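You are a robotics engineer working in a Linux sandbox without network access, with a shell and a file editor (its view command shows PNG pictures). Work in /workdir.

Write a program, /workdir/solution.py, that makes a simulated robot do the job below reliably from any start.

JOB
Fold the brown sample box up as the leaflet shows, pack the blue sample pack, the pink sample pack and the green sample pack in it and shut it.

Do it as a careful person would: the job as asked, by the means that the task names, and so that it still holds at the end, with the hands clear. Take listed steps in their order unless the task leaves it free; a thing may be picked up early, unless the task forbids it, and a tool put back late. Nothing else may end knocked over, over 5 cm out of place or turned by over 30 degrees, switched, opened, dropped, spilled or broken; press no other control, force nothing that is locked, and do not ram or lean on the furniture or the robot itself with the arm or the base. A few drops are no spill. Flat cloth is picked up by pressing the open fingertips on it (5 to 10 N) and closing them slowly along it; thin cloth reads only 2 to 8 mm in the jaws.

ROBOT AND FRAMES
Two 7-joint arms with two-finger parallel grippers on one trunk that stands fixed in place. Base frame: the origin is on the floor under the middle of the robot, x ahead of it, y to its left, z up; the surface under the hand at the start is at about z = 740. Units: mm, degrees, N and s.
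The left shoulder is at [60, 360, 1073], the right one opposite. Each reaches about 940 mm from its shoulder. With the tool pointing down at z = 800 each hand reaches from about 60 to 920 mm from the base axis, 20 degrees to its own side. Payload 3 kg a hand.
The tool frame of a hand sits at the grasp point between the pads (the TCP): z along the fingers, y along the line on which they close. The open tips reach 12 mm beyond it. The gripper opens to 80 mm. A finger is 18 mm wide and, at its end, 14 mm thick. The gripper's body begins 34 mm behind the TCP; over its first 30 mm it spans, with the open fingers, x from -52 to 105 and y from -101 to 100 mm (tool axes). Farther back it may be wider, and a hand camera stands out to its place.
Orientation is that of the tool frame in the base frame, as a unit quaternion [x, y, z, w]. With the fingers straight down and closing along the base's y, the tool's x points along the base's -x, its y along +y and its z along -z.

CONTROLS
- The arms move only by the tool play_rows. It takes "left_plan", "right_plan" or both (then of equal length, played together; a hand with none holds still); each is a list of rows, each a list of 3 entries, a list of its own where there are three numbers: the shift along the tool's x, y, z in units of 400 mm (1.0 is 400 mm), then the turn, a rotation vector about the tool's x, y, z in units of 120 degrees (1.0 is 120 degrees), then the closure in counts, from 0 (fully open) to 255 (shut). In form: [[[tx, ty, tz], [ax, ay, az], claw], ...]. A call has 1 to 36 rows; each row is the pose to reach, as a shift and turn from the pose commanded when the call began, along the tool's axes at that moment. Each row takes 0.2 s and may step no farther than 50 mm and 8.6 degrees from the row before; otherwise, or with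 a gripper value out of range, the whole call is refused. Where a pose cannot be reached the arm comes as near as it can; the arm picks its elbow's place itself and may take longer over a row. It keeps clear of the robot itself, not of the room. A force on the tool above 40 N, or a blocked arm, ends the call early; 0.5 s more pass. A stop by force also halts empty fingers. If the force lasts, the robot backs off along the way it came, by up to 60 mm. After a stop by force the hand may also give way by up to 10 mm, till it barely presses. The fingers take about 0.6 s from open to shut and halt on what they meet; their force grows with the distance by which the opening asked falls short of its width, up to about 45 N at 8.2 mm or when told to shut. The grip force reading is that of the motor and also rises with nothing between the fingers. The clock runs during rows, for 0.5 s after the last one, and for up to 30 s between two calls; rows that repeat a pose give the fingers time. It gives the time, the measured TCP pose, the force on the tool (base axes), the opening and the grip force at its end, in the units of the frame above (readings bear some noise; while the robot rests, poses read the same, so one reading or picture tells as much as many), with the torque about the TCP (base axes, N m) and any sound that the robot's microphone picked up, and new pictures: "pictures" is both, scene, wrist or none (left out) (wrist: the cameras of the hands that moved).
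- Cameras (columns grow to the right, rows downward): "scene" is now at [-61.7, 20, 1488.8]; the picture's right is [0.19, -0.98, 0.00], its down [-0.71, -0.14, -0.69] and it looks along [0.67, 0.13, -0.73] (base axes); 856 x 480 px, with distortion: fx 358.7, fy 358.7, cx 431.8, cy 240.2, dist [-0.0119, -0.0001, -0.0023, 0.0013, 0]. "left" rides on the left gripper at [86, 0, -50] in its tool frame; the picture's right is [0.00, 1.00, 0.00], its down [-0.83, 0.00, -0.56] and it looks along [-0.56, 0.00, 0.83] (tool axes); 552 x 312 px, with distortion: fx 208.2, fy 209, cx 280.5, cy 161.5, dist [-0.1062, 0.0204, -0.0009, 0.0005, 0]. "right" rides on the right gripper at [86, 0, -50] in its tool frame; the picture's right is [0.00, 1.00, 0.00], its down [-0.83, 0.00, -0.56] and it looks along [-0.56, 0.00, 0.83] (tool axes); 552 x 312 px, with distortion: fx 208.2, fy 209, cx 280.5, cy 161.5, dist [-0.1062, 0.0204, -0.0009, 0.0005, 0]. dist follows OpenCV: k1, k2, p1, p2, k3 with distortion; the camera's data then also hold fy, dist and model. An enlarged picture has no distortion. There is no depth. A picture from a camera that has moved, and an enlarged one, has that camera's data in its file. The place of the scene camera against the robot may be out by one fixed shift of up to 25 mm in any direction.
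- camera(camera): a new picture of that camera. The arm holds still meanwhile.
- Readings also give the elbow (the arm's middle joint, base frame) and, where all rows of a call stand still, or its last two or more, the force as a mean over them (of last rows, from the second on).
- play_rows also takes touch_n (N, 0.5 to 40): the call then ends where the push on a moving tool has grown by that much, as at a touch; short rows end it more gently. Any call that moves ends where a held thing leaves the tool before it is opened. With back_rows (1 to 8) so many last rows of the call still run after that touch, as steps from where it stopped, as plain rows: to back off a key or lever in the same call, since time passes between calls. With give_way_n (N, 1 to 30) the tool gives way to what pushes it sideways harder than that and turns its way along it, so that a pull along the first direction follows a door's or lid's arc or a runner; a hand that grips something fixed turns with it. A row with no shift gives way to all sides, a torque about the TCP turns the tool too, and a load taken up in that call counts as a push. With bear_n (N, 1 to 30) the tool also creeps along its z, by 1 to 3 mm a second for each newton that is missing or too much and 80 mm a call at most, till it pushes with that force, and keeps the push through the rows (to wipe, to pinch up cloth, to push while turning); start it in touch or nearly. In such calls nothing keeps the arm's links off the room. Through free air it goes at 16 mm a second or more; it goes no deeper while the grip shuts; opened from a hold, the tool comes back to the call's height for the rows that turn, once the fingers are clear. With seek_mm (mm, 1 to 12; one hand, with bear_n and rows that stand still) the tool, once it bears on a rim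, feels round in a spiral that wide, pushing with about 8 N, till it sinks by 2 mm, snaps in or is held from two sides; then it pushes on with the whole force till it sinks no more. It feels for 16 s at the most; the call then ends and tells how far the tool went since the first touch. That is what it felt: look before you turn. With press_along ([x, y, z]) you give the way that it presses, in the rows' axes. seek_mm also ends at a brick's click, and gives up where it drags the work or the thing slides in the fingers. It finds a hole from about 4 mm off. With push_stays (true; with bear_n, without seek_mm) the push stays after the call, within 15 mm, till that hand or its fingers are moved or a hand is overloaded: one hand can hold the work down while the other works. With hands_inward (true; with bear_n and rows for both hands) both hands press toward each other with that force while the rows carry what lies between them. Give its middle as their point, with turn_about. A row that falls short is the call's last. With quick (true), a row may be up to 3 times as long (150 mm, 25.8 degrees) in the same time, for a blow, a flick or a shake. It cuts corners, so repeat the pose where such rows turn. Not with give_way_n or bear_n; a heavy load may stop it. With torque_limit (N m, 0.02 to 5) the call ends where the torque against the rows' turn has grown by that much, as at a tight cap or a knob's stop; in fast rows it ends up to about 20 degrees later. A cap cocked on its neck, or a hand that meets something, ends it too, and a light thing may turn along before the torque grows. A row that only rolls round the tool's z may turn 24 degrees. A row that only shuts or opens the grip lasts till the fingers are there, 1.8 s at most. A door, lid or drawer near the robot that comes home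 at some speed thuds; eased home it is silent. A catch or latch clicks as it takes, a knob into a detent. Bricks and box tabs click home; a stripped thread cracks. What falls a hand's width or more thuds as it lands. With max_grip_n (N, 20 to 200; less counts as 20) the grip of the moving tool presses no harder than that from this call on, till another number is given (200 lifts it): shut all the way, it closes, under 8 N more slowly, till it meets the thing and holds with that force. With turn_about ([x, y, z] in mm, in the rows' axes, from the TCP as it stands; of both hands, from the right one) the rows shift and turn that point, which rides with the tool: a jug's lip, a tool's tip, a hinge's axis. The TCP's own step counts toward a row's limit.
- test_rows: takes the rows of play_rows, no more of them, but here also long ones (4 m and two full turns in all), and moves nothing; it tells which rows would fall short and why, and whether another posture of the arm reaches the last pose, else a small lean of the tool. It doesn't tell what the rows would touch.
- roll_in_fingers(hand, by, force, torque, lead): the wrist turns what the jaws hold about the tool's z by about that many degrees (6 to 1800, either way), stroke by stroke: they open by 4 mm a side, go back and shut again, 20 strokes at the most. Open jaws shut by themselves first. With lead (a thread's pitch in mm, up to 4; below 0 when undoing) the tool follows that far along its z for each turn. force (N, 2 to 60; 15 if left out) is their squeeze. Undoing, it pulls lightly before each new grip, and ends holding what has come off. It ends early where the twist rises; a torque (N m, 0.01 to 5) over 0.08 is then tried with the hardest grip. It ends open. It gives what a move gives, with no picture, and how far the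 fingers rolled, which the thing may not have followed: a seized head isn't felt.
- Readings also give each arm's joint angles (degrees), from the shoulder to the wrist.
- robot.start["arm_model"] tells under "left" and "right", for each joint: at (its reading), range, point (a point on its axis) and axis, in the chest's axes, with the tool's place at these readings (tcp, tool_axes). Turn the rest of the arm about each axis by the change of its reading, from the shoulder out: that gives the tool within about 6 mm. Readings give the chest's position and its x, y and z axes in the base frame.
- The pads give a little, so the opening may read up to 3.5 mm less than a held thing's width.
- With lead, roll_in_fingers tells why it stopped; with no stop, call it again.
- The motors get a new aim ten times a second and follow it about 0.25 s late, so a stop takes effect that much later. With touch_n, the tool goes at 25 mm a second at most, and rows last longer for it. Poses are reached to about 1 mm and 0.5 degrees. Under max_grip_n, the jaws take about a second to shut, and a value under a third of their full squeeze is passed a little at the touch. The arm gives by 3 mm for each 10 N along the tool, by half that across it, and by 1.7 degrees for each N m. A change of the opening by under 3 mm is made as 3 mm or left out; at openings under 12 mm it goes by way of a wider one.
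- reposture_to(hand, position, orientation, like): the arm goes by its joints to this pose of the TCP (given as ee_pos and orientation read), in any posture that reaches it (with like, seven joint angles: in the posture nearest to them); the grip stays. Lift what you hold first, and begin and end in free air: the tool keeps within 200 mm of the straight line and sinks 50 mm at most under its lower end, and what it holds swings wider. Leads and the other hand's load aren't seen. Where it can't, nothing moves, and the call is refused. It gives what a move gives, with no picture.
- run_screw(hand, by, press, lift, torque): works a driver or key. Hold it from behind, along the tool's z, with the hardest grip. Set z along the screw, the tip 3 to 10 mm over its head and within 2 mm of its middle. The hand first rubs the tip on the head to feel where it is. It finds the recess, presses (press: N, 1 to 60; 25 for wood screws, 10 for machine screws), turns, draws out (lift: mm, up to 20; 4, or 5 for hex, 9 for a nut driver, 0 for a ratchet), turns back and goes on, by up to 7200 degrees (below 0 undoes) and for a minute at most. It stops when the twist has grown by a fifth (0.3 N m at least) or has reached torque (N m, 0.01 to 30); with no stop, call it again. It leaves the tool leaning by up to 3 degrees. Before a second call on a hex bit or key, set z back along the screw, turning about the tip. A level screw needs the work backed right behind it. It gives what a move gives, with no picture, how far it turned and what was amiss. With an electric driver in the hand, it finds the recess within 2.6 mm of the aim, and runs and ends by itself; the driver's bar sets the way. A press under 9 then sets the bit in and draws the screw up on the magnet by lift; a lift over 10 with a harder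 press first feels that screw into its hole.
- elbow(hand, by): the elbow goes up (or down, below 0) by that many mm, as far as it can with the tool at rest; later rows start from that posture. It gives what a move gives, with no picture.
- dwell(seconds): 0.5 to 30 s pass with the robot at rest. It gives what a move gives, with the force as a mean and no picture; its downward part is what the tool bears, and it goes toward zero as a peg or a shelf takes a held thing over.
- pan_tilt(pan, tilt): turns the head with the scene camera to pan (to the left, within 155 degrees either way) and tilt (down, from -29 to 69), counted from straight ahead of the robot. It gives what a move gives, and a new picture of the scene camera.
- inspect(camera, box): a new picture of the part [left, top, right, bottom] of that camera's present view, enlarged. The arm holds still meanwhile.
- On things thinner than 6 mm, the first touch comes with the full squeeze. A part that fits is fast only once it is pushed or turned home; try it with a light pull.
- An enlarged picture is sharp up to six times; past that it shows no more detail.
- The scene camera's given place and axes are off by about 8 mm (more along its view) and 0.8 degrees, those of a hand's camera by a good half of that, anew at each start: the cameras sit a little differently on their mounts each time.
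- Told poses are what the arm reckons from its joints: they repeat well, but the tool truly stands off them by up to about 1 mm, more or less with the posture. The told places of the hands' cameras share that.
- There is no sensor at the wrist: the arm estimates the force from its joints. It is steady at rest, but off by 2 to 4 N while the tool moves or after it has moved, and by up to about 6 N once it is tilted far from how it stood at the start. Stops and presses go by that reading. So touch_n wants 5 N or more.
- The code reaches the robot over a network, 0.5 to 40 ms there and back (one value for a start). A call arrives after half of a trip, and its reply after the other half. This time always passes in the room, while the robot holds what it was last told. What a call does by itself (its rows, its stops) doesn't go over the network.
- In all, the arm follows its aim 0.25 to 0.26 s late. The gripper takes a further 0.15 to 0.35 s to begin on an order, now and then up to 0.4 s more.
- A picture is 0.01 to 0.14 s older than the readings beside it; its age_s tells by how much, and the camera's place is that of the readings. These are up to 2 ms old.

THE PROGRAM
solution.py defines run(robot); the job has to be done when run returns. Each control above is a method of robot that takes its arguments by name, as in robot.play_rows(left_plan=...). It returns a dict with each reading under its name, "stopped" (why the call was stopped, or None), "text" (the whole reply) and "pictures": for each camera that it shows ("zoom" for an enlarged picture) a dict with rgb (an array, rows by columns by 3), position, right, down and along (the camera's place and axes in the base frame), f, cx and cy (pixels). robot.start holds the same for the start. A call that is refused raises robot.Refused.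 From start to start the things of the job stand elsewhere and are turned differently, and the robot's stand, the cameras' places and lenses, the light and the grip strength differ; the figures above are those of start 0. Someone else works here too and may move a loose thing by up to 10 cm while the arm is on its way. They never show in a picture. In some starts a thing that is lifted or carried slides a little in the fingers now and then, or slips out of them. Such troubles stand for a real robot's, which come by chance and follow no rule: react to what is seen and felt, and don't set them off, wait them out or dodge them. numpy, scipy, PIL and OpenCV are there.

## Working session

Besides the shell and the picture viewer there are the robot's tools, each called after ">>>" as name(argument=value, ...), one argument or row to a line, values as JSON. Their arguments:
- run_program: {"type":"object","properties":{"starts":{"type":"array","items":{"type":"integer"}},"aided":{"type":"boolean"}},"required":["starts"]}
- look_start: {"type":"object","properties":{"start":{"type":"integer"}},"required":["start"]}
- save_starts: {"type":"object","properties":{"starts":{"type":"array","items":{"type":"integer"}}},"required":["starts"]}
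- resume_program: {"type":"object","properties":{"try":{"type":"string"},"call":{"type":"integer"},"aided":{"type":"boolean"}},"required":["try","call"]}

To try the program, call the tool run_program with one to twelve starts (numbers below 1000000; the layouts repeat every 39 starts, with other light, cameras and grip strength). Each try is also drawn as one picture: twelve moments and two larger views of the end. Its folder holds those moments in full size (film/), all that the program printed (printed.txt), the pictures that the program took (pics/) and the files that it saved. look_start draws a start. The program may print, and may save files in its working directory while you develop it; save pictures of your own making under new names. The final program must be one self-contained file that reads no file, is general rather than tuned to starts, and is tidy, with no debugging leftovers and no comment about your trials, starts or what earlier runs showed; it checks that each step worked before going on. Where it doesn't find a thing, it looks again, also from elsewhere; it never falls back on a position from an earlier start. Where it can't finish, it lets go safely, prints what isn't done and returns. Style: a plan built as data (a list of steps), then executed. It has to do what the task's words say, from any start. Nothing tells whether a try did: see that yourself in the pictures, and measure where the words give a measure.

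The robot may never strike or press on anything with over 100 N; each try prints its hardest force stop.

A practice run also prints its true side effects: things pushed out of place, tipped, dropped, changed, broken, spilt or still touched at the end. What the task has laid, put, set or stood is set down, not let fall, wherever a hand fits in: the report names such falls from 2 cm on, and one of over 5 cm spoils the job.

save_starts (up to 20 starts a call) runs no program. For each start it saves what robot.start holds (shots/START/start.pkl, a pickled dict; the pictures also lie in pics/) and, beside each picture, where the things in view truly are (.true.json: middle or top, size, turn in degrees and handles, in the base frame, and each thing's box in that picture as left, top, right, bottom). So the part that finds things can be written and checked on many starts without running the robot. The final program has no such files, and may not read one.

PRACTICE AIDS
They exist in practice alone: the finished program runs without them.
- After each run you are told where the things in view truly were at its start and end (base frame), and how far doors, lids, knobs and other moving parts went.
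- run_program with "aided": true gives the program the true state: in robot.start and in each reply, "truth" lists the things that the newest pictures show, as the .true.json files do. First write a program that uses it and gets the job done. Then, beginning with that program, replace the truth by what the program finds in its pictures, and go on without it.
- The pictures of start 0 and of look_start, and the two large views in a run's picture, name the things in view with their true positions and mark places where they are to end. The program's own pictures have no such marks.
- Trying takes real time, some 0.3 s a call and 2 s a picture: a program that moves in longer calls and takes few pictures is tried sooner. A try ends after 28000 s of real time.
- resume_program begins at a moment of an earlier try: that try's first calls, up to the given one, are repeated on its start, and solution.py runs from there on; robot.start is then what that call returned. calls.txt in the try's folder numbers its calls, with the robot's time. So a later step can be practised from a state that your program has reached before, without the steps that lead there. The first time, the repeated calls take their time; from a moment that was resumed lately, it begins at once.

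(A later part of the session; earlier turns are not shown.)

>>> run_program(
  starts=[59,46,49,57,64,40,60,54,41,45,67,71],
  aided=true,
)

```text
start 59: the program ran to its end; ended at 783 s after 413 calls; force stops 1, the hardest at 40 N; side effects: none; picture: runs/070_start59/film.png
truly, at the start (base frame, mm): brown sample box middle [722.0, -265.0, 741.0], turned 15.0 degrees; blue sample pack middle [628.0, 158.0, 749.0], turned -91.0 degrees; brown sample box inside top [721.0, -263.0, 743.0], turned 15.0 degrees; pink sample pack middle [749.0, 128.0, 749.0], turned -83.0 degrees; green sample pack middle [847.0, 184.0, 749.0], turned 140.0 degrees; brown sample box left side middle [610.0, -295.0, 741.0], turned to 0.0 degrees (shut 90.0, open 0.0); brown sample box left front ear middle [639.0, -399.0, 741.0], turned to -0.0 degrees (shut 90.0, open 0.0); brown sample box left back ear middle [583.0, -193.0, 741.0], turned to 0.0 degrees (shut 90.0, open 0.0); brown sample box front wall middle [750.0, -367.0, 741.0], turned to -0.0 degrees (shut 90.0, open 0.0); brown sample box wall top middle [757.0, -393.0, 741.0], turned to -0.0 degrees (shut 90.0, open 0.0); brown sample box lid flap middle [643.0, 27.0, 741.0], turned to 0.0 degrees (shut 90.0, open 0.0); brown sample box back wall middle [694.0, -163.0, 741.0], turned to -0.0 degrees (shut 90.0, open 0.0); brown sample box inner wall middle [764.0, -419.0, 741.0], turned to 0.0 degrees (shut 90.0, open 0.0); brown sample box left lid wing middle [565.0, -90.0, 741.0], turned to 0.0 degrees (shut 90.0, open 0.0); brown sample box right lid wing middle [769.0, -35.0, 741.0], turned to 0.0 degrees (shut 90.0, open 0.0); brown sample box lid middle [668.0, -66.0, 741.0], turned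 to 0.0 degrees (shut 90.0, open 0.0)
truly, at the end (base frame, mm): brown sample box middle [649.0, -37.0, 741.0], turned 180.0 degrees; blue sample pack middle [699.0, -37.0, 752.0], turned -90.0 degrees; pink sample pack middle [658.0, -40.0, 752.0], turned -90.0 degrees; green sample pack middle [607.0, -38.0, 752.0], turned 90.0 degrees
truly, parts that move: brown sample box left side turns from 90 (shut) to 0 (open) degrees: 0 at the start, 0 to 135 on the way, 89.5 at the end; brown sample box left front ear turns from 90 (shut) to 0 (open) degrees: -0 at the start, -1.4 to 138 on the way, 89.6 at the end; brown sample box left back ear turns from 90 (shut) to 0 (open) degrees: 0 at the start, -1.4 to 163.8 on the way, 89.5 at the end; brown sample box front wall turns from 90 (shut) to 0 (open) degrees: -0 at the start, -1.4 to 90.9 on the way, 89.4 at the end; brown sample box wall top turns from 90 (shut) to 0 (open) degrees: -0 at the start, -0.3 to 86.8 on the way, 83.9 at the end; brown sample box lid flap turns from 90 (shut) to 0 (open) degrees: 0 at the start, 0 to 105.2 on the way, 85.3 at the end; brown sample box back wall turns from 90 (shut) to 0 (open) degrees: -0 at the start, -1.1 to 90.5 on the way, 87.6 at the end; brown sample box inner wall turns from 90 (shut) to 0 (open) degrees: 0 at the start, 0 to 109.2 on the way, 95.2 at the end
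shut the lid: stopped in row 9 (left hand): the force on the tool passed its limit at 40 N (the readings are from after the stop); the commanded pose is now the measured one

start 46: the program ran to its end; ended at 645 s after 335 calls; force stops 0; side effects: none; picture: runs/070_start46/film.png
truly, at the start (base frame, mm): brown sample box middle [592.0, -219.0, 741.0], turned -173.0 degrees; blue sample pack middle [627.0, 65.0, 749.0], turned -139.0 degrees; brown sample box inside top [592.0, -221.0, 743.0], turned -173.0 degrees; pink sample pack middle [573.0, 228.0, 749.0], turned -76.0 degrees; green sample pack middle [776.0, 153.0, 749.0], turned 135.0 degrees; brown sample box right back ear middle [491.0, -338.0, 741.0], turned to 0.0 degrees (shut 90.0, open 0.0); brown sample box back wall middle [605.0, -324.0, 741.0], turned to -0.0 degrees (shut 90.0, open 0.0); brown sample box right side middle [477.0, -234.0, 741.0], turned to 0.0 degrees (shut 90.0, open 0.0); brown sample box right lid wing middle [514.0, -440.0, 741.0], turned to 0.0 degrees (shut 90.0, open 0.0); brown sample box lid middle [618.0, -424.0, 741.0], turned to 0.0 degrees (shut 90.0, open 0.0); brown sample box left back ear middle [720.0, -309.0, 741.0], turned to 0.0 degrees (shut 90.0, open 0.0); brown sample box right front ear middle [463.0, -128.0, 741.0], turned to -0.0 degrees (shut 90.0, open 0.0); brown sample box front wall middle [578.0, -114.0, 741.0], turned to -0.0 degrees (shut 90.0, open 0.0); brown sample box left side middle [706.0, -204.0, 741.0], turned to 0.0 degrees (shut 90.0, open 0.0); brown sample box left lid wing middle [723.0, -413.0, 741.0], turned to 0.0 degrees (shut 90.0, open 0.0); brown sample box lid flap middle [631.0,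 -519.0, 741.0], turned to 0.0 degrees (shut 90.0, open 0.0)
truly, at the end (base frame, mm): brown sample box middle [579.0, -41.0, 741.0], turned 178.0 degrees; blue sample pack middle [628.0, -44.0, 752.0], turned -92.0 degrees; pink sample pack middle [588.0, -44.0, 752.0], turned -92.0 degrees; green sample pack middle [538.0, -43.0, 752.0], turned 88.0 degrees; brown sample box right back ear middle [512.0, -117.0, 766.0], turned to 89.5 degrees (shut 90.0, open 0.0); brown sample box back wall middle [577.0, -123.0, 766.0], turned to 88.6 degrees (shut 90.0, open 0.0); brown sample box left back ear middle [641.0, -121.0, 766.0], turned to 89.6 degrees (shut 90.0, open 0.0)
truly, parts that move: brown sample box right back ear turns from 90 (shut) to 0 (open) degrees: 0 at the start, -3.3 to 163.8 on the way, 89.5 at the end; brown sample box back wall turns from 90 (shut) to 0 (open) degrees: -0 at the start, -0.4 to 90.5 on the way, 88.6 at the end; brown sample box right side turns from 90 (shut) to 0 (open) degrees: 0 at the start, 0 to 136.1 on the way, 89.5 at the end; brown sample box right lid wing turns from 90 (shut) to 0 (open) degrees: 0 at the start, 0 to 156.9 on the way, 90.4 at the end; brown sample box lid turns from 90 (shut) to 0 (open) degrees: 0 at the start, -0.7 to 93.8 on the way, 93.8 at the end; brown sample box left back ear turns from 90 (shut) to 0 (open) degrees: 0 at the start, -2.5 to 166.1 on the way, 89.6 at the end; brown sample box right front ear turns from 90 (shut) to 0 (open) degrees: -0 at the start, -3.3 to 136.9 on the way, 89.6 at the end; brown sample box front wall turns from 90 (shut) to 0 (open) degrees: -0 at the start, -0.4 to 90.8 on the way, 89.4 at the end

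start 49: the program ran to its end; ended at 649 s after 325 calls; force stops 0; side effects: none; picture: runs/070_start49/film.png
truly, at the start (base frame, mm): brown sample box middle [577.0, 4.0, 741.0], turned -179.0 degrees; blue sample pack middle [639.0, 332.0, 749.0], turned -175.0 degrees; brown sample box inside top [577.0, 2.0, 743.0], turned -179.0 degrees; pink sample pack middle [569.0, 249.0, 749.0], turned -6.0 degrees; green sample pack middle [843.0, 336.0, 749.0], turned 37.0 degrees; brown sample box left back ear middle [694.0, -100.0, 741.0], turned to 0.0 degrees (shut 90.0, open 0.0); brown sample box back wall middle [579.0, -102.0, 741.0], turned to -0.0 degrees (shut 90.0, open 0.0); brown sample box left lid wing middle [686.0, -204.0, 741.0], turned to 0.0 degrees (shut 90.0, open 0.0); brown sample box lid middle [580.0, -202.0, 741.0], turned to 0.0 degrees (shut 90.0, open 0.0); brown sample box left side middle [693.0, 6.0, 741.0], turned to 0.0 degrees (shut 90.0, open 0.0); brown sample box inner wall middle [575.0, 164.0, 741.0], turned to 0.0 degrees (shut 90.0, open 0.0); brown sample box lid flap middle [582.0, -298.0, 741.0], turned to 0.0 degrees (shut 90.0, open 0.0); brown sample box right back ear middle [463.0, -103.0, 741.0], turned to 0.0 degrees (shut 90.0, open 0.0); brown sample box right lid wing middle [475.0, -207.0, 741.0], turned to 0.0 degrees (shut 90.0, open 0.0); brown sample box wall top middle [576.0, 137.0, 741.0], turned to -0.0 degrees (shut 90.0, open 0.0); leaflet middle [941.0, -34.0, 873.0], turned -92.0 degrees
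truly, at the end (base frame, mm): brown sample box middle [580.0, -38.0, 741.0], turned 178.0 degrees; blue sample pack middle [630.0, -39.0, 752.0], turned -91.0 degrees; pink sample pack middle [589.0, -42.0, 752.0], turned 88.0 degrees; green sample pack middle [539.0, -37.0, 752.0], turned 89.0 degrees; brown sample box right back ear middle [513.0, -115.0, 766.0], turned to 89.5 degrees (shut 90.0, open 0.0); brown sample box back wall middle [578.0, -120.0, 766.0], turned to 88.7 degrees (shut 90.0, open 0.0)
truly, parts that move: brown sample box left back ear turns from 90 (shut) to 0 (open) degrees: 0 at the start, -2.8 to 166.7 on the way, 91.1 at the end; brown sample box back wall turns from 90 (shut) to 0 (open) degrees: -0 at the start, -0.4 to 90.5 on the way, 88.7 at the end; brown sample box left lid wing turns from 90 (shut) to 0 (open) degrees: 0 at the start, 0 to 150 on the way, 87.8 at the end; brown sample box lid turns from 90 (shut) to 0 (open) degrees: 0 at the start, -0.7 to 93.8 on the way, 93.8 at the end; brown sample box left side turns from 90 (shut) to 0 (open) degrees: 0 at the start, 0 to 135.8 on the way, 89.6 at the end; brown sample box inner wall turns from 90 (shut) to 0 (open) degrees: 0 at the start, 0 to 109.3 on the way, 93.9 at the end; brown sample box lid flap turns from 90 (shut) to 0 (open) degrees: 0 at the start, 0 to 104.8 on the way, 86.1 at the end; brown sample box right back ear turns from 90 (shut) to 0 (open) degrees: 0 at the start, -2.9 to 163.9 on the way, 89.5 at the end

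start 57: the program ran to its end; ended at 788 s after 404 calls; force stops 2, the hardest at 43 N; side effects: none; picture: runs/070_start57/film.png
truly, at the start (base frame, mm): brown sample box middle [587.0, -94.0, 741.0], turned -161.0 degrees; blue sample pack middle [536.0, 229.0, 749.0], turned -158.0 degrees; brown sample box inside top [587.0, -96.0, 743.0], turned -161.0 degrees; pink sample pack middle [783.0, 51.0, 749.0], turned 95.0 degrees; green sample pack middle [785.0, 236.0, 749.0], turned -65.0 degrees; brown sample box right side middle [478.0, -133.0, 741.0], turned to 0.0 degrees (shut 90.0, open 0.0); brown sample box right back ear middle [513.0, -232.0, 741.0], turned to 0.0 degrees (shut 90.0, open 0.0); brown sample box back wall middle [622.0, -194.0, 741.0], turned to -0.0 degrees (shut 90.0, open 0.0); brown sample box front wall middle [552.0, 5.0, 741.0], turned to -0.0 degrees (shut 90.0, open 0.0); brown sample box right front ear middle [442.0, -31.0, 741.0], turned to -0.0 degrees (shut 90.0, open 0.0); brown sample box wall top middle [543.0, 31.0, 741.0], turned to -0.0 degrees (shut 90.0, open 0.0); brown sample box inner wall middle [534.0, 57.0, 741.0], turned to 0.0 degrees (shut 90.0, open 0.0); brown sample box left side middle [696.0, -56.0, 741.0], turned to 0.0 degrees (shut 90.0, open 0.0); brown sample box left back ear middle [731.0, -156.0, 741.0], turned to 0.0 degrees (shut 90.0, open 0.0); brown sample box right lid wing middle [556.0, -327.0, 741.0], turned to 0.0 degrees (shut 90.0, open 0.0); brown sample box lid middle [655.0, -289.0, 741.0], turned to 0.0 degrees (shut 90.0, open 0.0)
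truly, at the end (base frame, mm): brown sample box middle [569.0, -32.0, 741.0], turned -179.0 degrees; blue sample pack middle [620.0, -33.0, 752.0], turned -88.0 degrees; brown sample box inside top [569.0, -33.0, 743.0], turned -179.0 degrees; pink sample pack middle [580.0, -37.0, 752.0], turned 92.0 degrees; green sample pack middle [529.0, -38.0, 752.0], turned -89.0 degrees; brown sample box lid middle [572.0, -147.0, 854.0], turned to 39.7 degrees (shut 90.0, open 0.0); brown sample box right lid wing middle [482.0, -131.0, 858.0], turned to 81.9 degrees (shut 90.0, open 0.0); brown sample box lid flap middle [572.0, -133.0, 941.0], turned to 59.7 degrees (shut 90.0, open 0.0); brown sample box back wall middle [571.0, -129.0, 760.0], turned to 48.7 degrees (shut 90.0, open 0.0); brown sample box right back ear middle [506.0, -112.0, 766.0], turned to 88.0 degrees (shut 90.0, open 0.0); brown sample box left lid wing middle [659.0, -127.0, 858.0], turned to 87.1 degrees (shut 90.0, open 0.0)
truly, parts that move: brown sample box right side turns from 90 (shut) to 0 (open) degrees: 0 at the start, 0 to 135.5 on the way, 88.9 at the end; brown sample box right back ear turns from 90 (shut) to 0 (open) degrees: 0 at the start, -2.2 to 166.6 on the way, 88 at the end; brown sample box back wall turns from 90 (shut) to 0 (open) degrees: -0 at the start, -0.5 to 90.5 on the way, 48.7 at the end; brown sample box front wall turns from 90 (shut) to 0 (open) degrees: -0 at the start, -0.5 to 90.6 on the way, 89.4 at the end; brown sample box right front ear turns from 90 (shut) to 0 (open) degrees: -0 at the start, -2.3 to 136.8 on the way, 89.6 at the end; brown sample box wall top turns from 90 (shut) to 0 (open) degrees: -0 at the start, -0.4 to 87.7 on the way, 84.7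 at the end; brown sample box inner wall turns from 90 (shut) to 0 (open) degrees: 0 at the start, 0 to 110.2 on the way, 94.4 at the end; brown sample box left side turns from 90 (shut) to 0 (open) degrees: 0 at the start, 0 to 136.4 on the way, 89 at the end
fold the near side up: stopped in row 2 (left hand): the force on the tool passed its limit at 40 N (the readings are from after the stop); the commanded pose is now the measured one
fold the far side up: left hand out of reach, approached as far as the arm can: row 3 (row 3: the arm would meet the other arm; short by 25.0 mm and 0.0 degrees)
pack the pink pack: the pink pack is not in the fingers
pack the green pack: the green pack is not in the fingers
shut the lid: stopped in row 4 (right hand): the force on the tool passed its limit at 43 N (the readings are from after the stop); the commanded pose is now the measured one
the box is nowhere to be seen
Not done: shut the lid

start 64: the program ran to its end; ended at 679 s after 319 calls; force stops 0; side effects: none; picture: runs/070_start64/film.png
truly, at the start (base frame, mm): brown sample box middle [572.0, -233.0, 741.0], turned 179.0 degrees; blue sample pack middle [505.0, 115.0, 749.0], turned 118.0 degrees; brown sample box inside top [572.0, -234.0, 743.0], turned 179.0 degrees; pink sample pack middle [792.0, 19.0, 749.0], turned -101.0 degrees; green sample pack middle [674.0, 67.0, 749.0], turned -56.0 degrees; brown sample box right back ear middle [454.0, -336.0, 741.0], turned to 0.0 degrees (shut 90.0, open 0.0); brown sample box back wall middle [570.0, -339.0, 741.0], turned to -0.0 degrees (shut 90.0, open 0.0); brown sample box right side middle [456.0, -230.0, 741.0], turned to 0.0 degrees (shut 90.0, open 0.0); brown sample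 box right lid wing middle [462.0, -440.0, 741.0], turned to 0.0 degrees (shut 90.0, open 0.0); brown sample box lid middle [567.0, -439.0, 741.0], turned to 0.0 degrees (shut 90.0, open 0.0); brown sample box inner wall middle [575.0, -73.0, 741.0], turned to 0.0 degrees (shut 90.0, open 0.0); brown sample box wall top middle [574.0, -100.0, 741.0], turned to -0.0 degrees (shut 90.0, open 0.0); brown sample box right front ear middle [458.0, -123.0, 741.0], turned to -0.0 degrees (shut 90.0, open 0.0); brown sample box left back ear middle [685.0, -340.0, 741.0], turned to 0.0 degrees (shut 90.0, open 0.0); brown sample box lid flap middle [566.0, -535.0, 741.0], turned to 0.0 degrees (shut 90.0, open 0.0); brown sample box front wall middle [574.0, -127.0, 741.0], turned to -0.0 degrees (shut 90.0, open 0.0)
truly, at the end (base frame, mm): brown sample box middle [584.0, -39.0, 742.0], turned 177.0 degrees; blue sample pack middle [483.0, 228.0, 749.0], turned 90.0 degrees; brown sample box inside top [584.0, -41.0, 743.0], turned 177.0 degrees; pink sample pack middle [792.0, 19.0, 749.0], turned -101.0 degrees; green sample pack middle [768.0, 144.0, 749.0], turned -90.0 degrees; brown sample box lid flap middle [568.0, -341.0, 742.0], turned to 0.3 degrees (shut 90.0, open 0.0); brown sample box right lid wing middle [467.0, -242.0, 742.0], turned to 0.1 degrees (shut 90.0, open 0.0); brown sample box lid middle [573.0, -245.0, 741.0], turned to 0.0 degrees (shut 90.0, open 0.0); brown sample box left lid wing middle [678.0, -254.0, 742.0], turned to 0.3 degrees (shut 90.0, open 0.0); brown sample box back wall middle [578.0, -145.0, 742.0], turned to -0.0 degrees (shut 90.0, open 0.0); brown sample box right back ear middle [515.0, -114.0, 766.0], turned to 89.1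 degrees (shut 90.0, open 0.0); brown sample box left back ear middle [645.0, -123.0, 766.0], turned to 86.2 degrees (shut 90.0, open 0.0)
truly, parts that move: brown sample box right back ear turns from 90 (shut) to 0 (open) degrees: 0 at the start, -0.8 to 168 on the way, 89.1 at the end; brown sample box back wall turns from 90 (shut) to 0 (open) degrees: -0 at the start, -0.4 to 0.6 on the way, -0 at the end; brown sample box right side turns from 90 (shut) to 0 (open) degrees: 0 at the start, 0 to 134.6 on the way, 89 at the end; brown sample box right lid wing turns from 90 (shut) to 0 (open) degrees: 0 at the start, 0 to 0.2 on the way, 0.1 at the end; brown sample box lid turns from 90 (shut) to 0 (open) degrees: 0 at the start, -0.2 to 0.2 on the way, 0 at the end; brown sample box inner wall turns from 90 (shut) to 0 (open) degrees: 0 at the start, 0 to 114.2 on the way, 91.8 at the end; brown sample box wall top turns from 90 (shut) to 0 (open) degrees: -0 at the start, -0.4 to 87.7 on the way, 87.3 at the end; brown sample box right front ear turns from 90 (shut) to 0 (open) degrees: -0 at the start, -0.9 to 137.2 on the way, 89.6 at the end
Not done: fold the near wing up; fold the far wing up; fold the flap up; set the tray well on the table; raise the back wall; pack the blue pack; pack the pink pack; make room for the green pack; pack the green pack; leave room for the wings; shut the lid

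start 40: the program ran to its end; ended at 83 s after 54 calls; force stops 0; side effects: sample box is still touched; picture: runs/070_start40/film.png
truly, at the start (base frame, mm): brown sample box middle [727.0, -223.0, 741.0], turned 174.0 degrees; blue sample pack middle [622.0, 193.0, 749.0], turned -117.0 degrees; brown sample box inside top [727.0, -224.0, 743.0], turned 174.0 degrees; pink sample pack middle [755.0, 189.0, 749.0], turned 67.0 degrees; green sample pack middle [857.0, 241.0, 749.0], turned 100.0 degrees; brown sample box right side middle [612.0, -210.0, 741.0], turned to 0.0 degrees (shut 90.0, open 0.0); brown sample box right back ear middle [601.0, -315.0, 741.0], turned to 0.0 degrees (shut 90.0, open 0.0); brown sample box right front ear middle [623.0, -103.0, 741.0], turned to -0.0 degrees (shut 90.0, open 0.0); brown sample box back wall middle [715.0, -328.0, 741.0], turned to -0.0 degrees (shut 90.0, open 0.0); brown sample box right lid wing middle [599.0, -419.0, 741.0], turned to 0.0 degrees (shut 90.0, open 0.0); brown sample box front wall middle [738.0, -117.0, 741.0], turned to -0.0 degrees (shut 90.0, open 0.0); brown sample box wall top middle [741.0, -90.0, 741.0], turned to -0.0 degrees (shut 90.0, open 0.0); brown sample box lid middle [704.0, -428.0, 741.0], turned to 0.0 degrees (shut 90.0, open 0.0); brown sample box inner wall middle [744.0, -63.0, 741.0], turned to 0.0 degrees (shut 90.0, open 0.0); brown sample box left side middle [842.0, -235.0, 741.0], turned to 0.0 degrees (shut 90.0, open 0.0); brown sample box left back ear middle [830.0, -340.0, 741.0], turned to 0.0 degrees (shut 90.0, open 0.0)
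truly, at the end (base frame, mm): brown sample box middle [729.0, -222.0, 741.0], turned 174.0 degrees; blue sample pack middle [624.0, 238.0, 749.0], turned -90.0 degrees; brown sample box inside top [729.0, -224.0, 743.0], turned 174.0 degrees; pink sample pack middle [755.0, 189.0, 749.0], turned 67.0 degrees; green sample pack middle [857.0, 241.0, 749.0], turned 100.0 degrees; brown sample box right side middle [614.0, -210.0, 741.0], turned to 0.0 degrees (shut 90.0, open 0.0); brown sample box left side middle [844.0, -235.0, 741.0], turned to 0.0 degrees (shut 90.0, open 0.0); brown sample box right front ear middle [626.0, -103.0, 742.0], turned to 0.0 degrees (shut 90.0, open 0.0); brown sample box front wall middle [741.0, -117.0, 741.0], turned to 0.0 degrees (shut 90.0, open 0.0); brown sample box wall top middle [744.0, -90.0, 742.0], turned to -0.0 degrees (shut 90.0, open 0.0); brown sample box left front ear middle [856.0, -128.0, 742.0], turned to 0.0 degrees (shut 90.0, open 0.0); brown sample box back wall middle [717.0, -327.0, 741.0], turned to 0.0 degrees (shut 90.0, open 0.0); brown sample box inner wall middle [747.0, -63.0, 742.0], turned to -0.0 degrees (shut 90.0, open 0.0); brown sample box left back ear middle [832.0, -340.0, 742.0], turned to 0.0 degrees (shut 90.0, open 0.0); brown sample box right back ear middle [603.0, -314.0, 742.0], turned to 0.0 degrees (shut 90.0, open 0.0); brown sample box lid middle [706.0, -427.0, 742.0], turned to -0.0 degrees (shut 90.0, open 0.0)
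truly, parts that move: brown sample box right side turns from 90 (shut) to 0 (open) degrees: 0 at the start, 0 to 0 on the way, 0 at the end; brown sample box right back ear turns from 90 (shut) to 0 (open) degrees: 0 at the start, 0 to 0 on the way, 0 at the end; brown sample box right front ear turns from 90 (shut) to 0 (open) degrees: -0 at the start, -0 to -0 on the way, 0 at the end; brown sample box back wall turns from 90 (shut) to 0 (open) degrees: -0 at the start, -0 to -0 on the way, 0 at the end; brown sample box right lid wing turns from 90 (shut) to 0 (open) degrees: 0 at the start, 0 to 0 on the way, 0 at the end; brown sample box front wall turns from 90 (shut) to 0 (open) degrees: -0 at the start, -0 to -0 on the way, 0 at the end; brown sample box wall top turns from 90 (shut) to 0 (open) degrees: -0 at the start, -0 to -0 on the way, -0 at the end; brown sample box lid turns from 90 (shut) to 0 (open) degrees: 0 at the start, 0 to 0 on the way, -0 at the end
fold the near side up: left hand out of reach, approached as far as the arm can: row 18 (row 18: the arm would meet the other arm; short by 3.0 mm and 0.0 degrees)
left hand out of reach, approached as far as the arm can: row 2 (row 2: the arm would meet the other arm; short by 14.0 mm and 0.0 degrees)
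Not done: fold the near side up; lay the blank square; fold the far side up; fold the front ears in; fold the back ears in; lift the front wall; roll the inner wall over; click the tabs in; press the back ears in; fold the near wing up; fold the far wing up; fold the flap up; set the tray well on the table; raise the back wall; pack the blue pack; pack the pink pack; make room for the green pack; pack the green pack; leave room for the wings; shut the lid

start 60: the program ran to its end; ended at 744 s after 398 calls; force stops 0; side effects: none; picture: runs/070_start60/film.png
truly, at the start (base frame, mm): brown sample box middle [701.0, -260.0, 741.0], turned -169.0 degrees; blue sample pack middle [624.0, 190.0, 749.0], turned 121.0 degrees; brown sample box inside top [701.0, -261.0, 743.0], turned -169.0 degrees; pink sample pack middle [729.0, 50.0, 749.0], turned -110.0 degrees; green sample pack middle [594.0, 48.0, 749.0], turned -13.0 degrees; brown sample box right side middle [587.0, -282.0, 741.0], turned to 0.0 degrees (shut 90.0, open 0.0); brown sample box right back ear middle [608.0, -385.0, 741.0], turned to 0.0 degrees (shut 90.0, open 0.0); brown sample box right front ear middle [567.0, -176.0, 741.0], turned to -0.0 degrees (shut 90.0, open 0.0); brown sample box right lid wing middle [637.0, -485.0, 741.0], turned to 0.0 degrees (shut 90.0, open 0.0); brown sample box back wall middle [721.0, -363.0, 741.0], turned to -0.0 degrees (shut 90.0, open 0.0); brown sample box front wall middle [680.0, -156.0, 741.0], turned to -0.0 degrees (shut 90.0, open 0.0); brown sample box wall top middle [675.0, -129.0, 741.0], turned to -0.0 degrees (shut 90.0, open 0.0); brown sample box lid middle [740.0, -462.0, 741.0], turned to 0.0 degrees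 (shut 90.0, open 0.0); brown sample box inner wall middle [670.0, -103.0, 741.0], turned to 0.0 degrees (shut 90.0, open 0.0); brown sample box left side middle [814.0, -237.0, 741.0], turned to 0.0 degrees (shut 90.0, open 0.0); brown sample box left back ear middle [834.0, -341.0, 741.0], turned to 0.0 degrees (shut 90.0, open 0.0)
truly, at the end (base frame, mm): brown sample box middle [605.0, -49.0, 741.0], turned -180.0 degrees; blue sample pack middle [654.0, -52.0, 752.0], turned 90.0 degrees; pink sample pack middle [614.0, -56.0, 752.0], turned -90.0 degrees; green sample pack middle [566.0, -52.0, 752.0], turned -90.0 degrees; brown sample box right back ear middle [541.0, -128.0, 766.0], turned to 89.6 degrees (shut 90.0, open 0.0); brown sample box back wall middle [606.0, -132.0, 766.0], turned to 87.5 degrees (shut 90.0, open 0.0)
truly, parts that move: brown sample box right side turns from 90 (shut) to 0 (open) degrees: 0 at the start, 0 to 135.8 on the way, 89.5 at the end; brown sample box right back ear turns from 90 (shut) to 0 (open) degrees: 0 at the start, -2.6 to 162.6 on the way, 89.6 at the end; brown sample box right front ear turns from 90 (shut) to 0 (open) degrees: -0 at the start, -2.7 to 135.6 on the way, 89.6 at the end; brown sample box right lid wing turns from 90 (shut) to 0 (open) degrees: 0 at the start, -1.3 to 155.2 on the way, 89.1 at the end; brown sample box back wall turns from 90 (shut) to 0 (open) degrees: -0 at the start, -0.4 to 90.5 on the way, 87.5 at the end; brown sample box front wall turns from 90 (shut) to 0 (open) degrees: -0 at the start, -0.8 to 90.9 on the way, 89.4 at the end; brown sample box wall top turns from 90 (shut) to 0 (open) degrees: -0 at the start, -0.3 to 87.9 on the way, 84.5 at the end; brown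 sample box lid turns from 90 (shut) to 0 (open) degrees: 0 at the start, -0.7 to 94.5 on the way, 94.5 at the end
pack the pink pack: left hand out of reach, approached as far as the arm can: row 17 (row 17: the arm is stretched; short by 25.0 mm and 3.0 degrees)
pack the pink pack: left hand out of reach, approached as far as the arm can: row 16 (row 16: the arm is stretched; short by 7.0 mm and 1.0 degrees)

start 54: the program ran to its end; ended at 737 s after 380 calls; force stops 3, the hardest at 40 N; side effects: none; picture: runs/070_start54/film.png
truly, at the start (base frame, mm): brown sample box middle [516.0, -193.0, 741.0], turned 171.0 degrees; blue sample pack middle [345.0, 145.0, 749.0], turned 38.0 degrees; brown sample box inside top [516.0, -194.0, 743.0], turned 171.0 degrees; pink sample pack middle [436.0, 33.0, 749.0], turned -13.0 degrees; green sample pack middle [485.0, 132.0, 749.0], turned 93.0 degrees; brown sample box back wall middle [500.0, -297.0, 741.0], turned to -0.0 degrees (shut 90.0, open 0.0); brown sample box right side middle [402.0, -174.0, 741.0], turned to 0.0 degrees (shut 90.0, open 0.0); brown sample box right back ear middle [386.0, -278.0, 741.0], turned to 0.0 degrees (shut 90.0, open 0.0); brown sample box front wall middle [533.0, -88.0, 741.0], turned to -0.0 degrees (shut 90.0, open 0.0); brown sample box left side middle [631.0, -211.0, 741.0], turned to 0.0 degrees (shut 90.0, open 0.0); brown sample box left back ear middle [614.0, -315.0, 741.0], turned to 0.0 degrees (shut 90.0, open 0.0); brown sample box lid middle [484.0, -396.0, 741.0], turned to 0.0 degrees (shut 90.0, open 0.0); brown sample box right front ear middle [419.0, -68.0, 741.0], turned to -0.0 degrees (shut 90.0, open 0.0); brown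 sample box right lid wing middle [379.0, -383.0, 741.0], turned to 0.0 degrees (shut 90.0, open 0.0); brown sample box wall top middle [538.0, -61.0, 741.0], turned to -0.0 degrees (shut 90.0, open 0.0); brown sample box inner wall middle [542.0, -35.0, 741.0], turned to 0.0 degrees (shut 90.0, open 0.0)
truly, at the end (base frame, mm): brown sample box middle [434.0, -41.0, 741.0], turned 180.0 degrees; blue sample pack middle [296.0, 212.0, 749.0], turned 82.0 degrees; brown sample box inside top [434.0, -43.0, 743.0], turned 180.0 degrees; pink sample pack middle [329.0, 150.0, 749.0], turned 49.0 degrees; green sample pack middle [516.0, 227.0, 749.0], turned 90.0 degrees; brown sample box lid flap middle [432.0, -282.0, 883.0], turned to 56.2 degrees (shut 90.0, open 0.0); brown sample box lid middle [433.0, -222.0, 817.0], turned to -0.1 degrees (shut 90.0, open 0.0); brown sample box left lid wing middle [517.0, -214.0, 834.0], turned to 98.8 degrees (shut 90.0, open 0.0); brown sample box right lid wing middle [346.0, -213.0, 834.0], turned to 90.6 degrees (shut 90.0, open 0.0); brown sample box back wall middle [433.0, -142.0, 756.0], turned to 37.4 degrees (shut 90.0, open 0.0); brown sample box left back ear middle [498.0, -121.0, 766.0], turned to 87.6 degrees (shut 90.0, open 0.0); brown sample box right back ear middle [369.0, -121.0, 765.0], turned to 86.2 degrees (shut 90.0, open 0.0)
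truly, parts that move: brown sample box back wall turns from 90 (shut) to 0 (open) degrees: -0 at the start, -1.3 to 37.5 on the way, 37.4 at the end; brown sample box right side turns from 90 (shut) to 0 (open) degrees: 0 at the start, 0 to 137.1 on the way, 90.3 at the end; brown sample box right back ear turns from 90 (shut) to 0 (open) degrees: 0 at the start, -5.3 to 159.1 on the way, 86.2 at the end; brown sample box front wall turns from 90 (shut) to 0 (open) degrees: -0 at the start, -0.3 to 90.3 on the way, 89.4 at the end; brown sample box left side turns from 90 (shut) to 0 (open) degrees: 0 at the start, 0 to 136.2 on the way, 89.1 at the end; brown sample box left back ear turns from 90 (shut) to 0 (open) degrees: 0 at the start, -3.4 to 165.8 on the way, 87.6 at the end; brown sample box lid turns from 90 (shut) to 0 (open) degrees: 0 at the start, -0.8 to 10.3 on the way, -0.1 at the end; brown sample box right front ear turns from 90 (shut) to 0 (open) degrees: -0 at the start, -5.3 to 138.1 on the way, 89.6 at the end
fold the back ears in: stopped in row 1 (left hand): the force on the tool passed its limit at 40 N (the readings are from after the stop); the commanded pose is now the measured one
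fold the far wing up: stopped in row 23 (left hand): the force on the tool passed its limit at 40 N (the readings are from after the stop); the commanded pose is now the measured one
fold the flap up: stopped in row 5 (right hand): the force on the tool passed its limit at 40 N (the readings are from after the stop); the commanded pose is now the measured one
pack the blue pack: left hand out of reach, approached as far as the arm can: row 11 (row 11: the arm would meet the robot's body; short by 27.0 mm and 0.0 degrees)
pack the blue pack: left hand out of reach, approached as far as the arm can: row 11 (row 11: the arm would meet the robot's body; short by 31.0 mm and 0.0 degrees)
pack the blue pack: left hand out of reach, approached as far as the arm can: row 11 (row 11: the arm would meet the robot's body; short by 31.0 mm and 0.0 degrees)
pack the blue pack: left hand out of reach, approached as far as the arm can: row 11 (row 11: the arm would meet the robot's body; short by 31.0 mm and 0.0 degrees)
pack the blue pack: left hand out of reach, approached as far as the arm can: row 11 (row 11: the arm would meet the robot's body; short by 31.0 mm and 0.0 degrees)
pack the blue pack: left hand out of reach, approached as far as the arm can: row 11 (row 11: the arm would meet the robot's body; short by 31.0 mm and 0.0 degrees)
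Not done: pack the blue pack; pack the pink pack; make room for the green pack; pack the green pack; leave room for the wings; shut the lid

start 41: the program ran to its end; ended at 640 s after 324 calls; force stops 0; side effects: none; picture: runs/070_start41/film.png
truly, at the start (base frame, mm): brown sample box middle [622.0, -61.0, 741.0], turned 176.0 degrees; blue sample pack middle [504.0, 286.0, 749.0], turned -129.0 degrees; brown sample box inside top [622.0, -63.0, 743.0], turned 176.0 degrees; pink sample pack middle [654.0, 263.0, 749.0], turned -16.0 degrees; green sample pack middle [780.0, 136.0, 749.0], turned -33.0 degrees; brown sample box right back ear middle [499.0, -157.0, 741.0], turned to 0.0 degrees (shut 90.0, open 0.0); brown sample box back wall middle [614.0, -167.0, 741.0], turned to -0.0 degrees (shut 90.0, open 0.0); brown sample box right side middle [507.0, -52.0, 741.0], turned to 0.0 degrees (shut 90.0, open 0.0); brown sample box right lid wing middle [501.0, -262.0, 741.0], turned to 0.0 degrees (shut 90.0, open 0.0); brown sample box lid middle [606.0, -267.0, 741.0], turned to 0.0 degrees (shut 90.0, open 0.0); brown sample box right front ear middle [515.0, 55.0, 741.0], turned to -0.0 degrees (shut 90.0, open 0.0); brown sample box left back ear middle [729.0, -175.0, 741.0], turned to 0.0 degrees (shut 90.0, open 0.0); brown sample box inner wall middle [634.0, 98.0, 741.0], turned to 0.0 degrees (shut 90.0, open 0.0); brown sample box front wall middle [630.0, 44.0, 741.0], turned to -0.0 degrees (shut 90.0, open 0.0); brown sample box lid flap middle [599.0, -363.0, 741.0], turned to 0.0 degrees (shut 90.0, open 0.0); brown sample box left lid wing middle [711.0, -278.0, 741.0], turned to 0.0 degrees (shut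 90.0, open 0.0)
truly, at the end (base frame, mm): brown sample box middle [559.0, -37.0, 741.0], turned -180.0 degrees; blue sample pack middle [608.0, -38.0, 752.0], turned -90.0 degrees; pink sample pack middle [567.0, -40.0, 752.0], turned -90.0 degrees; green sample pack middle [518.0, -38.0, 752.0], turned -90.0 degrees; brown sample box back wall middle [559.0, -120.0, 766.0], turned to 87.5 degrees (shut 90.0, open 0.0); brown sample box left back ear middle [624.0, -115.0, 766.0], turned to 89.4 degrees (shut 90.0, open 0.0)
truly, parts that move: brown sample box right back ear turns from 90 (shut) to 0 (open) degrees: 0 at the start, -3.7 to 162.6 on the way, 89.4 at the end; brown sample box back wall turns from 90 (shut) to 0 (open) degrees: -0 at the start, -0.3 to 90.5 on the way, 87.5 at the end; brown sample box right side turns from 90 (shut) to 0 (open) degrees: 0 at the start, 0 to 136.3 on the way, 89.6 at the end; brown sample box right lid wing turns from 90 (shut) to 0 (open) degrees: 0 at the start, -0.7 to 156.6 on the way, 90.3 at the end; brown sample box lid turns from 90 (shut) to 0 (open) degrees: 0 at the start, -0.6 to 94.9 on the way, 94.9 at the end; brown sample box right front ear turns from 90 (shut) to 0 (open) degrees: -0 at the start, -3.7 to 137.2 on the way, 89.6 at the end; brown sample box left back ear turns from 90 (shut) to 0 (open) degrees: 0 at the start, -3.1 to 167.4 on the way, 89.4 at the end; brown sample box inner wall turns from 90 (shut) to 0 (open) degrees: 0 at the start, 0 to 113.6 on the way, 95.1 at the end

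start 45: the program ran to its end; ended at 640 s after 298 calls; force stops 1, the hardest at 40 N; side effects: none; picture: runs/070_start45/film.png
truly, at the start (base frame, mm): brown sample box middle [572.0, -347.0, 741.0], turned -144.0 degrees; blue sample pack middle [552.0, -69.0, 749.0], turned 87.0 degrees; brown sample box inside top [573.0, -348.0, 743.0], turned -144.0 degrees; pink sample pack middle [788.0, 49.0, 749.0], turned 177.0 degrees; green sample pack middle [659.0, -92.0, 749.0], turned 168.0 degrees; brown sample box right side middle [479.0, -415.0, 741.0], turned to 0.0 degrees (shut 90.0, open 0.0); brown sample box right back ear middle [540.0, -500.0, 741.0], turned to 0.0 degrees (shut 90.0, open 0.0); brown sample box back wall middle [634.0, -432.0, 741.0], turned to -0.0 degrees (shut 90.0, open 0.0); brown sample box right front ear middle [416.0, -328.0, 741.0], turned to -0.0 degrees (shut 90.0, open 0.0); brown sample box right lid wing middle [610.0, -578.0, 741.0], turned to 0.0 degrees (shut 90.0, open 0.0); brown sample box front wall middle [510.0, -261.0, 741.0], turned to -0.0 degrees (shut 90.0, open 0.0); brown sample box lid middle [693.0, -514.0, 741.0], turned to 0.0 degrees (shut 90.0, open 0.0); brown sample box wall top middle [494.0, -239.0, 741.0], turned to -0.0 degrees (shut 90.0, open 0.0); brown sample box left side middle [666.0, -279.0, 741.0], turned to 0.0 degrees (shut 90.0, open 0.0); brown sample box left back ear middle [727.0, -364.0, 741.0], turned to 0.0 degrees (shut 90.0, open 0.0); brown sample box inner wall middle [478.0, -217.0, 741.0], turned to 0.0 degrees (shut 90.0, open 0.0)
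truly, at the end (base frame, mm): brown sample box middle [537.0, -42.0, 742.0], turned 178.0 degrees; blue sample pack middle [731.0, 124.0, 749.0], turned 90.0 degrees; brown sample box inside top [537.0, -44.0, 743.0], turned 178.0 degrees; pink sample pack middle [788.0, 49.0, 749.0], turned 177.0 degrees; green sample pack middle [656.0, 207.0, 749.0], turned 90.0 degrees; brown sample box lid flap middle [524.0, -344.0, 742.0], turned to 0.3 degrees (shut 90.0, open 0.0); brown sample box right lid wing middle [423.0, -247.0, 742.0], turned to 0.0 degrees (shut 90.0, open 0.0); brown sample box lid middle [528.0, -248.0, 741.0], turned to 0.0 degrees (shut 90.0, open 0.0); brown sample box left lid wing middle [634.0, -255.0, 742.0], turned to 0.7 degrees (shut 90.0, open 0.0); brown sample box back wall middle [532.0, -148.0, 742.0], turned to -0.0 degrees (shut 90.0, open 0.0); brown sample box right back ear middle [468.0, -120.0, 766.0], turned to 85.4 degrees (shut 90.0, open 0.0); brown sample box left back ear middle [598.0, -125.0, 766.0], turned to 84.0 degrees (shut 90.0, open 0.0)
truly, parts that move: brown sample box right side turns from 90 (shut) to 0 (open) degrees: 0 at the start, 0 to 136.5 on the way, 89 at the end; brown sample box right back ear turns from 90 (shut) to 0 (open) degrees: 0 at the start, -4.1 to 149.1 on the way, 85.4 at the end; brown sample box back wall turns from 90 (shut) to 0 (open) degrees: -0 at the start, -1.1 to 0.4 on the way, -0 at the end; brown sample box right front ear turns from 90 (shut) to 0 (open) degrees: -0 at the start, -4.1 to 138.1 on the way, 89.6 at the end; brown sample box right lid wing turns from 90 (shut) to 0 (open) degrees: 0 at the start, 0 to 0.6 on the way, 0 at the end; brown sample box front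 wall turns from 90 (shut) to 0 (open) degrees: -0 at the start, -1.3 to 90.8 on the way, 89.4 at the end; brown sample box lid turns from 90 (shut) to 0 (open) degrees: 0 at the start, -0.2 to 0.5 on the way, 0 at the end; brown sample box wall top turns from 90 (shut) to 0 (open) degrees: -0 at the start, -0.4 to 87.5 on the way, 87.3 at the end
fold the front ears in: stopped in row 1 (right hand): the force on the tool passed its limit at 40 N (the readings are from after the stop); the commanded pose is now the measured one
Not done: fold the near wing up; fold the far wing up; fold the flap up; set the tray well on the table; raise the back wall; pack the blue pack; pack the pink pack; make room for the green pack; pack the green pack; leave room for the wings; shut the lid

start 67: the program ran to its end; ended at 672 s after 361 calls; force stops 0; side effects: none; picture: runs/070_start67/film.png
truly, at the start (base frame, mm): brown sample box middle [566.0, -166.0, 741.0], turned -166.0 degrees; blue sample pack middle [501.0, 170.0, 749.0], turned 135.0 degrees; brown sample box inside top [566.0, -168.0, 743.0], turned -166.0 degrees; pink sample pack middle [638.0, 117.0, 749.0], turned -80.0 degrees; green sample pack middle [730.0, 196.0, 749.0], turned -128.0 degrees; brown sample box back wall middle [591.0, -269.0, 741.0], turned to -0.0 degrees (shut 90.0, open 0.0); brown sample box left side middle [678.0, -138.0, 741.0], turned to 0.0 degrees (shut 90.0, open 0.0); brown sample box left back ear middle [703.0, -241.0, 741.0], turned to 0.0 degrees (shut 90.0, open 0.0); brown sample box front wall middle [541.0, -63.0, 741.0], turned to -0.0 degrees (shut 90.0, open 0.0); brown sample box right side middle [454.0, -194.0, 741.0],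 turned to 0.0 degrees (shut 90.0, open 0.0); brown sample box right back ear middle [479.0, -296.0, 741.0], turned to 0.0 degrees (shut 90.0, open 0.0); brown sample box lid middle [616.0, -366.0, 741.0], turned to 0.0 degrees (shut 90.0, open 0.0); brown sample box left front ear middle [652.0, -34.0, 741.0], turned to -0.0 degrees (shut 90.0, open 0.0); brown sample box wall top middle [534.0, -37.0, 741.0], turned to -0.0 degrees (shut 90.0, open 0.0); brown sample box left lid wing middle [719.0, -344.0, 741.0], turned to 0.0 degrees (shut 90.0, open 0.0); brown sample box inner wall middle [528.0, -11.0, 741.0], turned to 0.0 degrees (shut 90.0, open 0.0)
truly, at the end (base frame, mm): brown sample box middle [519.0, -41.0, 741.0], turned 178.0 degrees; blue sample pack middle [567.0, -46.0, 752.0], turned 87.0 degrees; pink sample pack middle [527.0, -44.0, 752.0], turned -93.0 degrees; green sample pack middle [478.0, -42.0, 752.0], turned -93.0 degrees; brown sample box back wall middle [515.0, -123.0, 766.0], turned to 87.8 degrees (shut 90.0, open 0.0); brown sample box right back ear middle [451.0, -116.0, 766.0], turned to 89.4 degrees (shut 90.0, open 0.0); brown sample box left back ear middle [580.0, -122.0, 766.0], turned to 89.8 degrees (shut 90.0, open 0.0); leaflet middle [874.0, -334.0, 873.0], turned -109.0 degrees
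truly, parts that move: brown sample box back wall turns from 90 (shut) to 0 (open) degrees: -0 at the start, -0.4 to 90.5 on the way, 87.8 at the end; brown sample box left side turns from 90 (shut) to 0 (open) degrees: 0 at the start, 0 to 135.9 on the way, 89.5 at the end; brown sample box left back ear turns from 90 (shut) to 0 (open) degrees: 0 at the start, -2.9 to 166.1 on the way, 89.8 at the end; brown sample box front wall turns from 90 (shut) to 0 (open) degrees: -0 at the start, -1 to 90.8 on the way, 89.4 at the end; brown sample box right side turns from 90 (shut) to 0 (open) degrees: 0 at the start, 0 to 136.2 on the way, 89.5 at the end; brown sample box right back ear turns from 90 (shut) to 0 (open) degrees: 0 at the start, -3.5 to 163.6 on the way, 89.4 at the end; brown sample box lid turns from 90 (shut) to 0 (open) degrees: 0 at the start, -0.7 to 94.3 on the way, 94.3 at the end; brown sample box left front ear turns from 90 (shut) to 0 (open) degrees: -0 at the start, -2.9 to 137.6 on the way, 89.6 at the end
clear the packs off the work place: the blue pack is not in the fingers

start 71: the program ran to its end; ended at 823 s after 429 calls; force stops 0; side effects: none; picture: runs/070_start71/film.png
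truly, at the start (base frame, mm): brown sample box middle [687.0, -308.0, 741.0], turned -170.0 degrees; blue sample pack middle [594.0, 185.0, 749.0], turned -2.0 degrees; brown sample box inside top [687.0, -310.0, 743.0], turned -170.0 degrees; pink sample pack middle [618.0, 44.0, 749.0], turned -87.0 degrees; green sample pack middle [790.0, 69.0, 749.0], turned 60.0 degrees; brown sample box right front ear middle [555.0, -221.0, 741.0], turned to -0.0 degrees (shut 90.0, open 0.0); brown sample box right side middle [573.0, -327.0, 741.0], turned to 0.0 degrees (shut 90.0, open 0.0); brown sample box right back ear middle [590.0, -431.0, 741.0], turned to 0.0 degrees (shut 90.0, open 0.0); brown sample box front wall middle [669.0, -204.0, 741.0], turned to -0.0 degrees (shut 90.0, open 0.0); brown sample box wall top middle [665.0, -177.0, 741.0], turned to -0.0 degrees (shut 90.0, open 0.0); brown sample box inner wall middle [660.0, -150.0, 741.0], turned to 0.0 degrees (shut 90.0, open 0.0); brown sample box back wall middle [704.0, -412.0, 741.0], turned to -0.0 degrees (shut 90.0, open 0.0); brown sample box right lid wing middle [617.0, -532.0, 741.0], turned to 0.0 degrees (shut 90.0, open 0.0)
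truly, at the end (base frame, mm): brown sample box middle [570.0, -38.0, 741.0], turned -180.0 degrees; blue sample pack middle [620.0, -41.0, 752.0], turned 91.0 degrees; pink sample pack middle [580.0, -44.0, 752.0], turned -89.0 degrees; green sample pack middle [529.0, -42.0, 752.0], turned 90.0 degrees; brown sample box back wall middle [570.0, -120.0, 766.0], turned to 87.5 degrees (shut 90.0, open 0.0); brown sample box left back ear middle [635.0, -116.0, 766.0], turned to 89.5 degrees (shut 90.0, open 0.0)
truly, parts that move: brown sample box right front ear turns from 90 (shut) to 0 (open) degrees: -0 at the start, -1.4 to 137 on the way, 89.6 at the end; brown sample box right side turns from 90 (shut) to 0 (open) degrees: 0 at the start, 0 to 135 on the way, 89.6 at the end; brown sample box right back ear turns from 90 (shut) to 0 (open) degrees: 0 at the start, -1.4 to 167.8 on the way, 89.6 at the end; brown sample box front wall turns from 90 (shut) to 0 (open) degrees: -0 at the start, -1.3 to 90.7 on the way, 89.4 at the end; brown sample box wall top turns from 90 (shut) to 0 (open) degrees: -0 at the start, -0.4 to 87.7 on the way, 83.8 at the end; brown sample box inner wall turns from 90 (shut) to 0 (open) degrees: 0 at the start, 0 to 111.7 on the way, 95.3 at the end; brown sample box back wall turns from 90 (shut) to 0 (open) degrees: -0 at the start, -0.2 to 90.5 on the way, 87.5 at the end; brown sample box right lid wing turns from 90 (shut) to 0 (open) degrees: 0 at the start, 0 to 153.9 on the way, 88.8 at the end
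```

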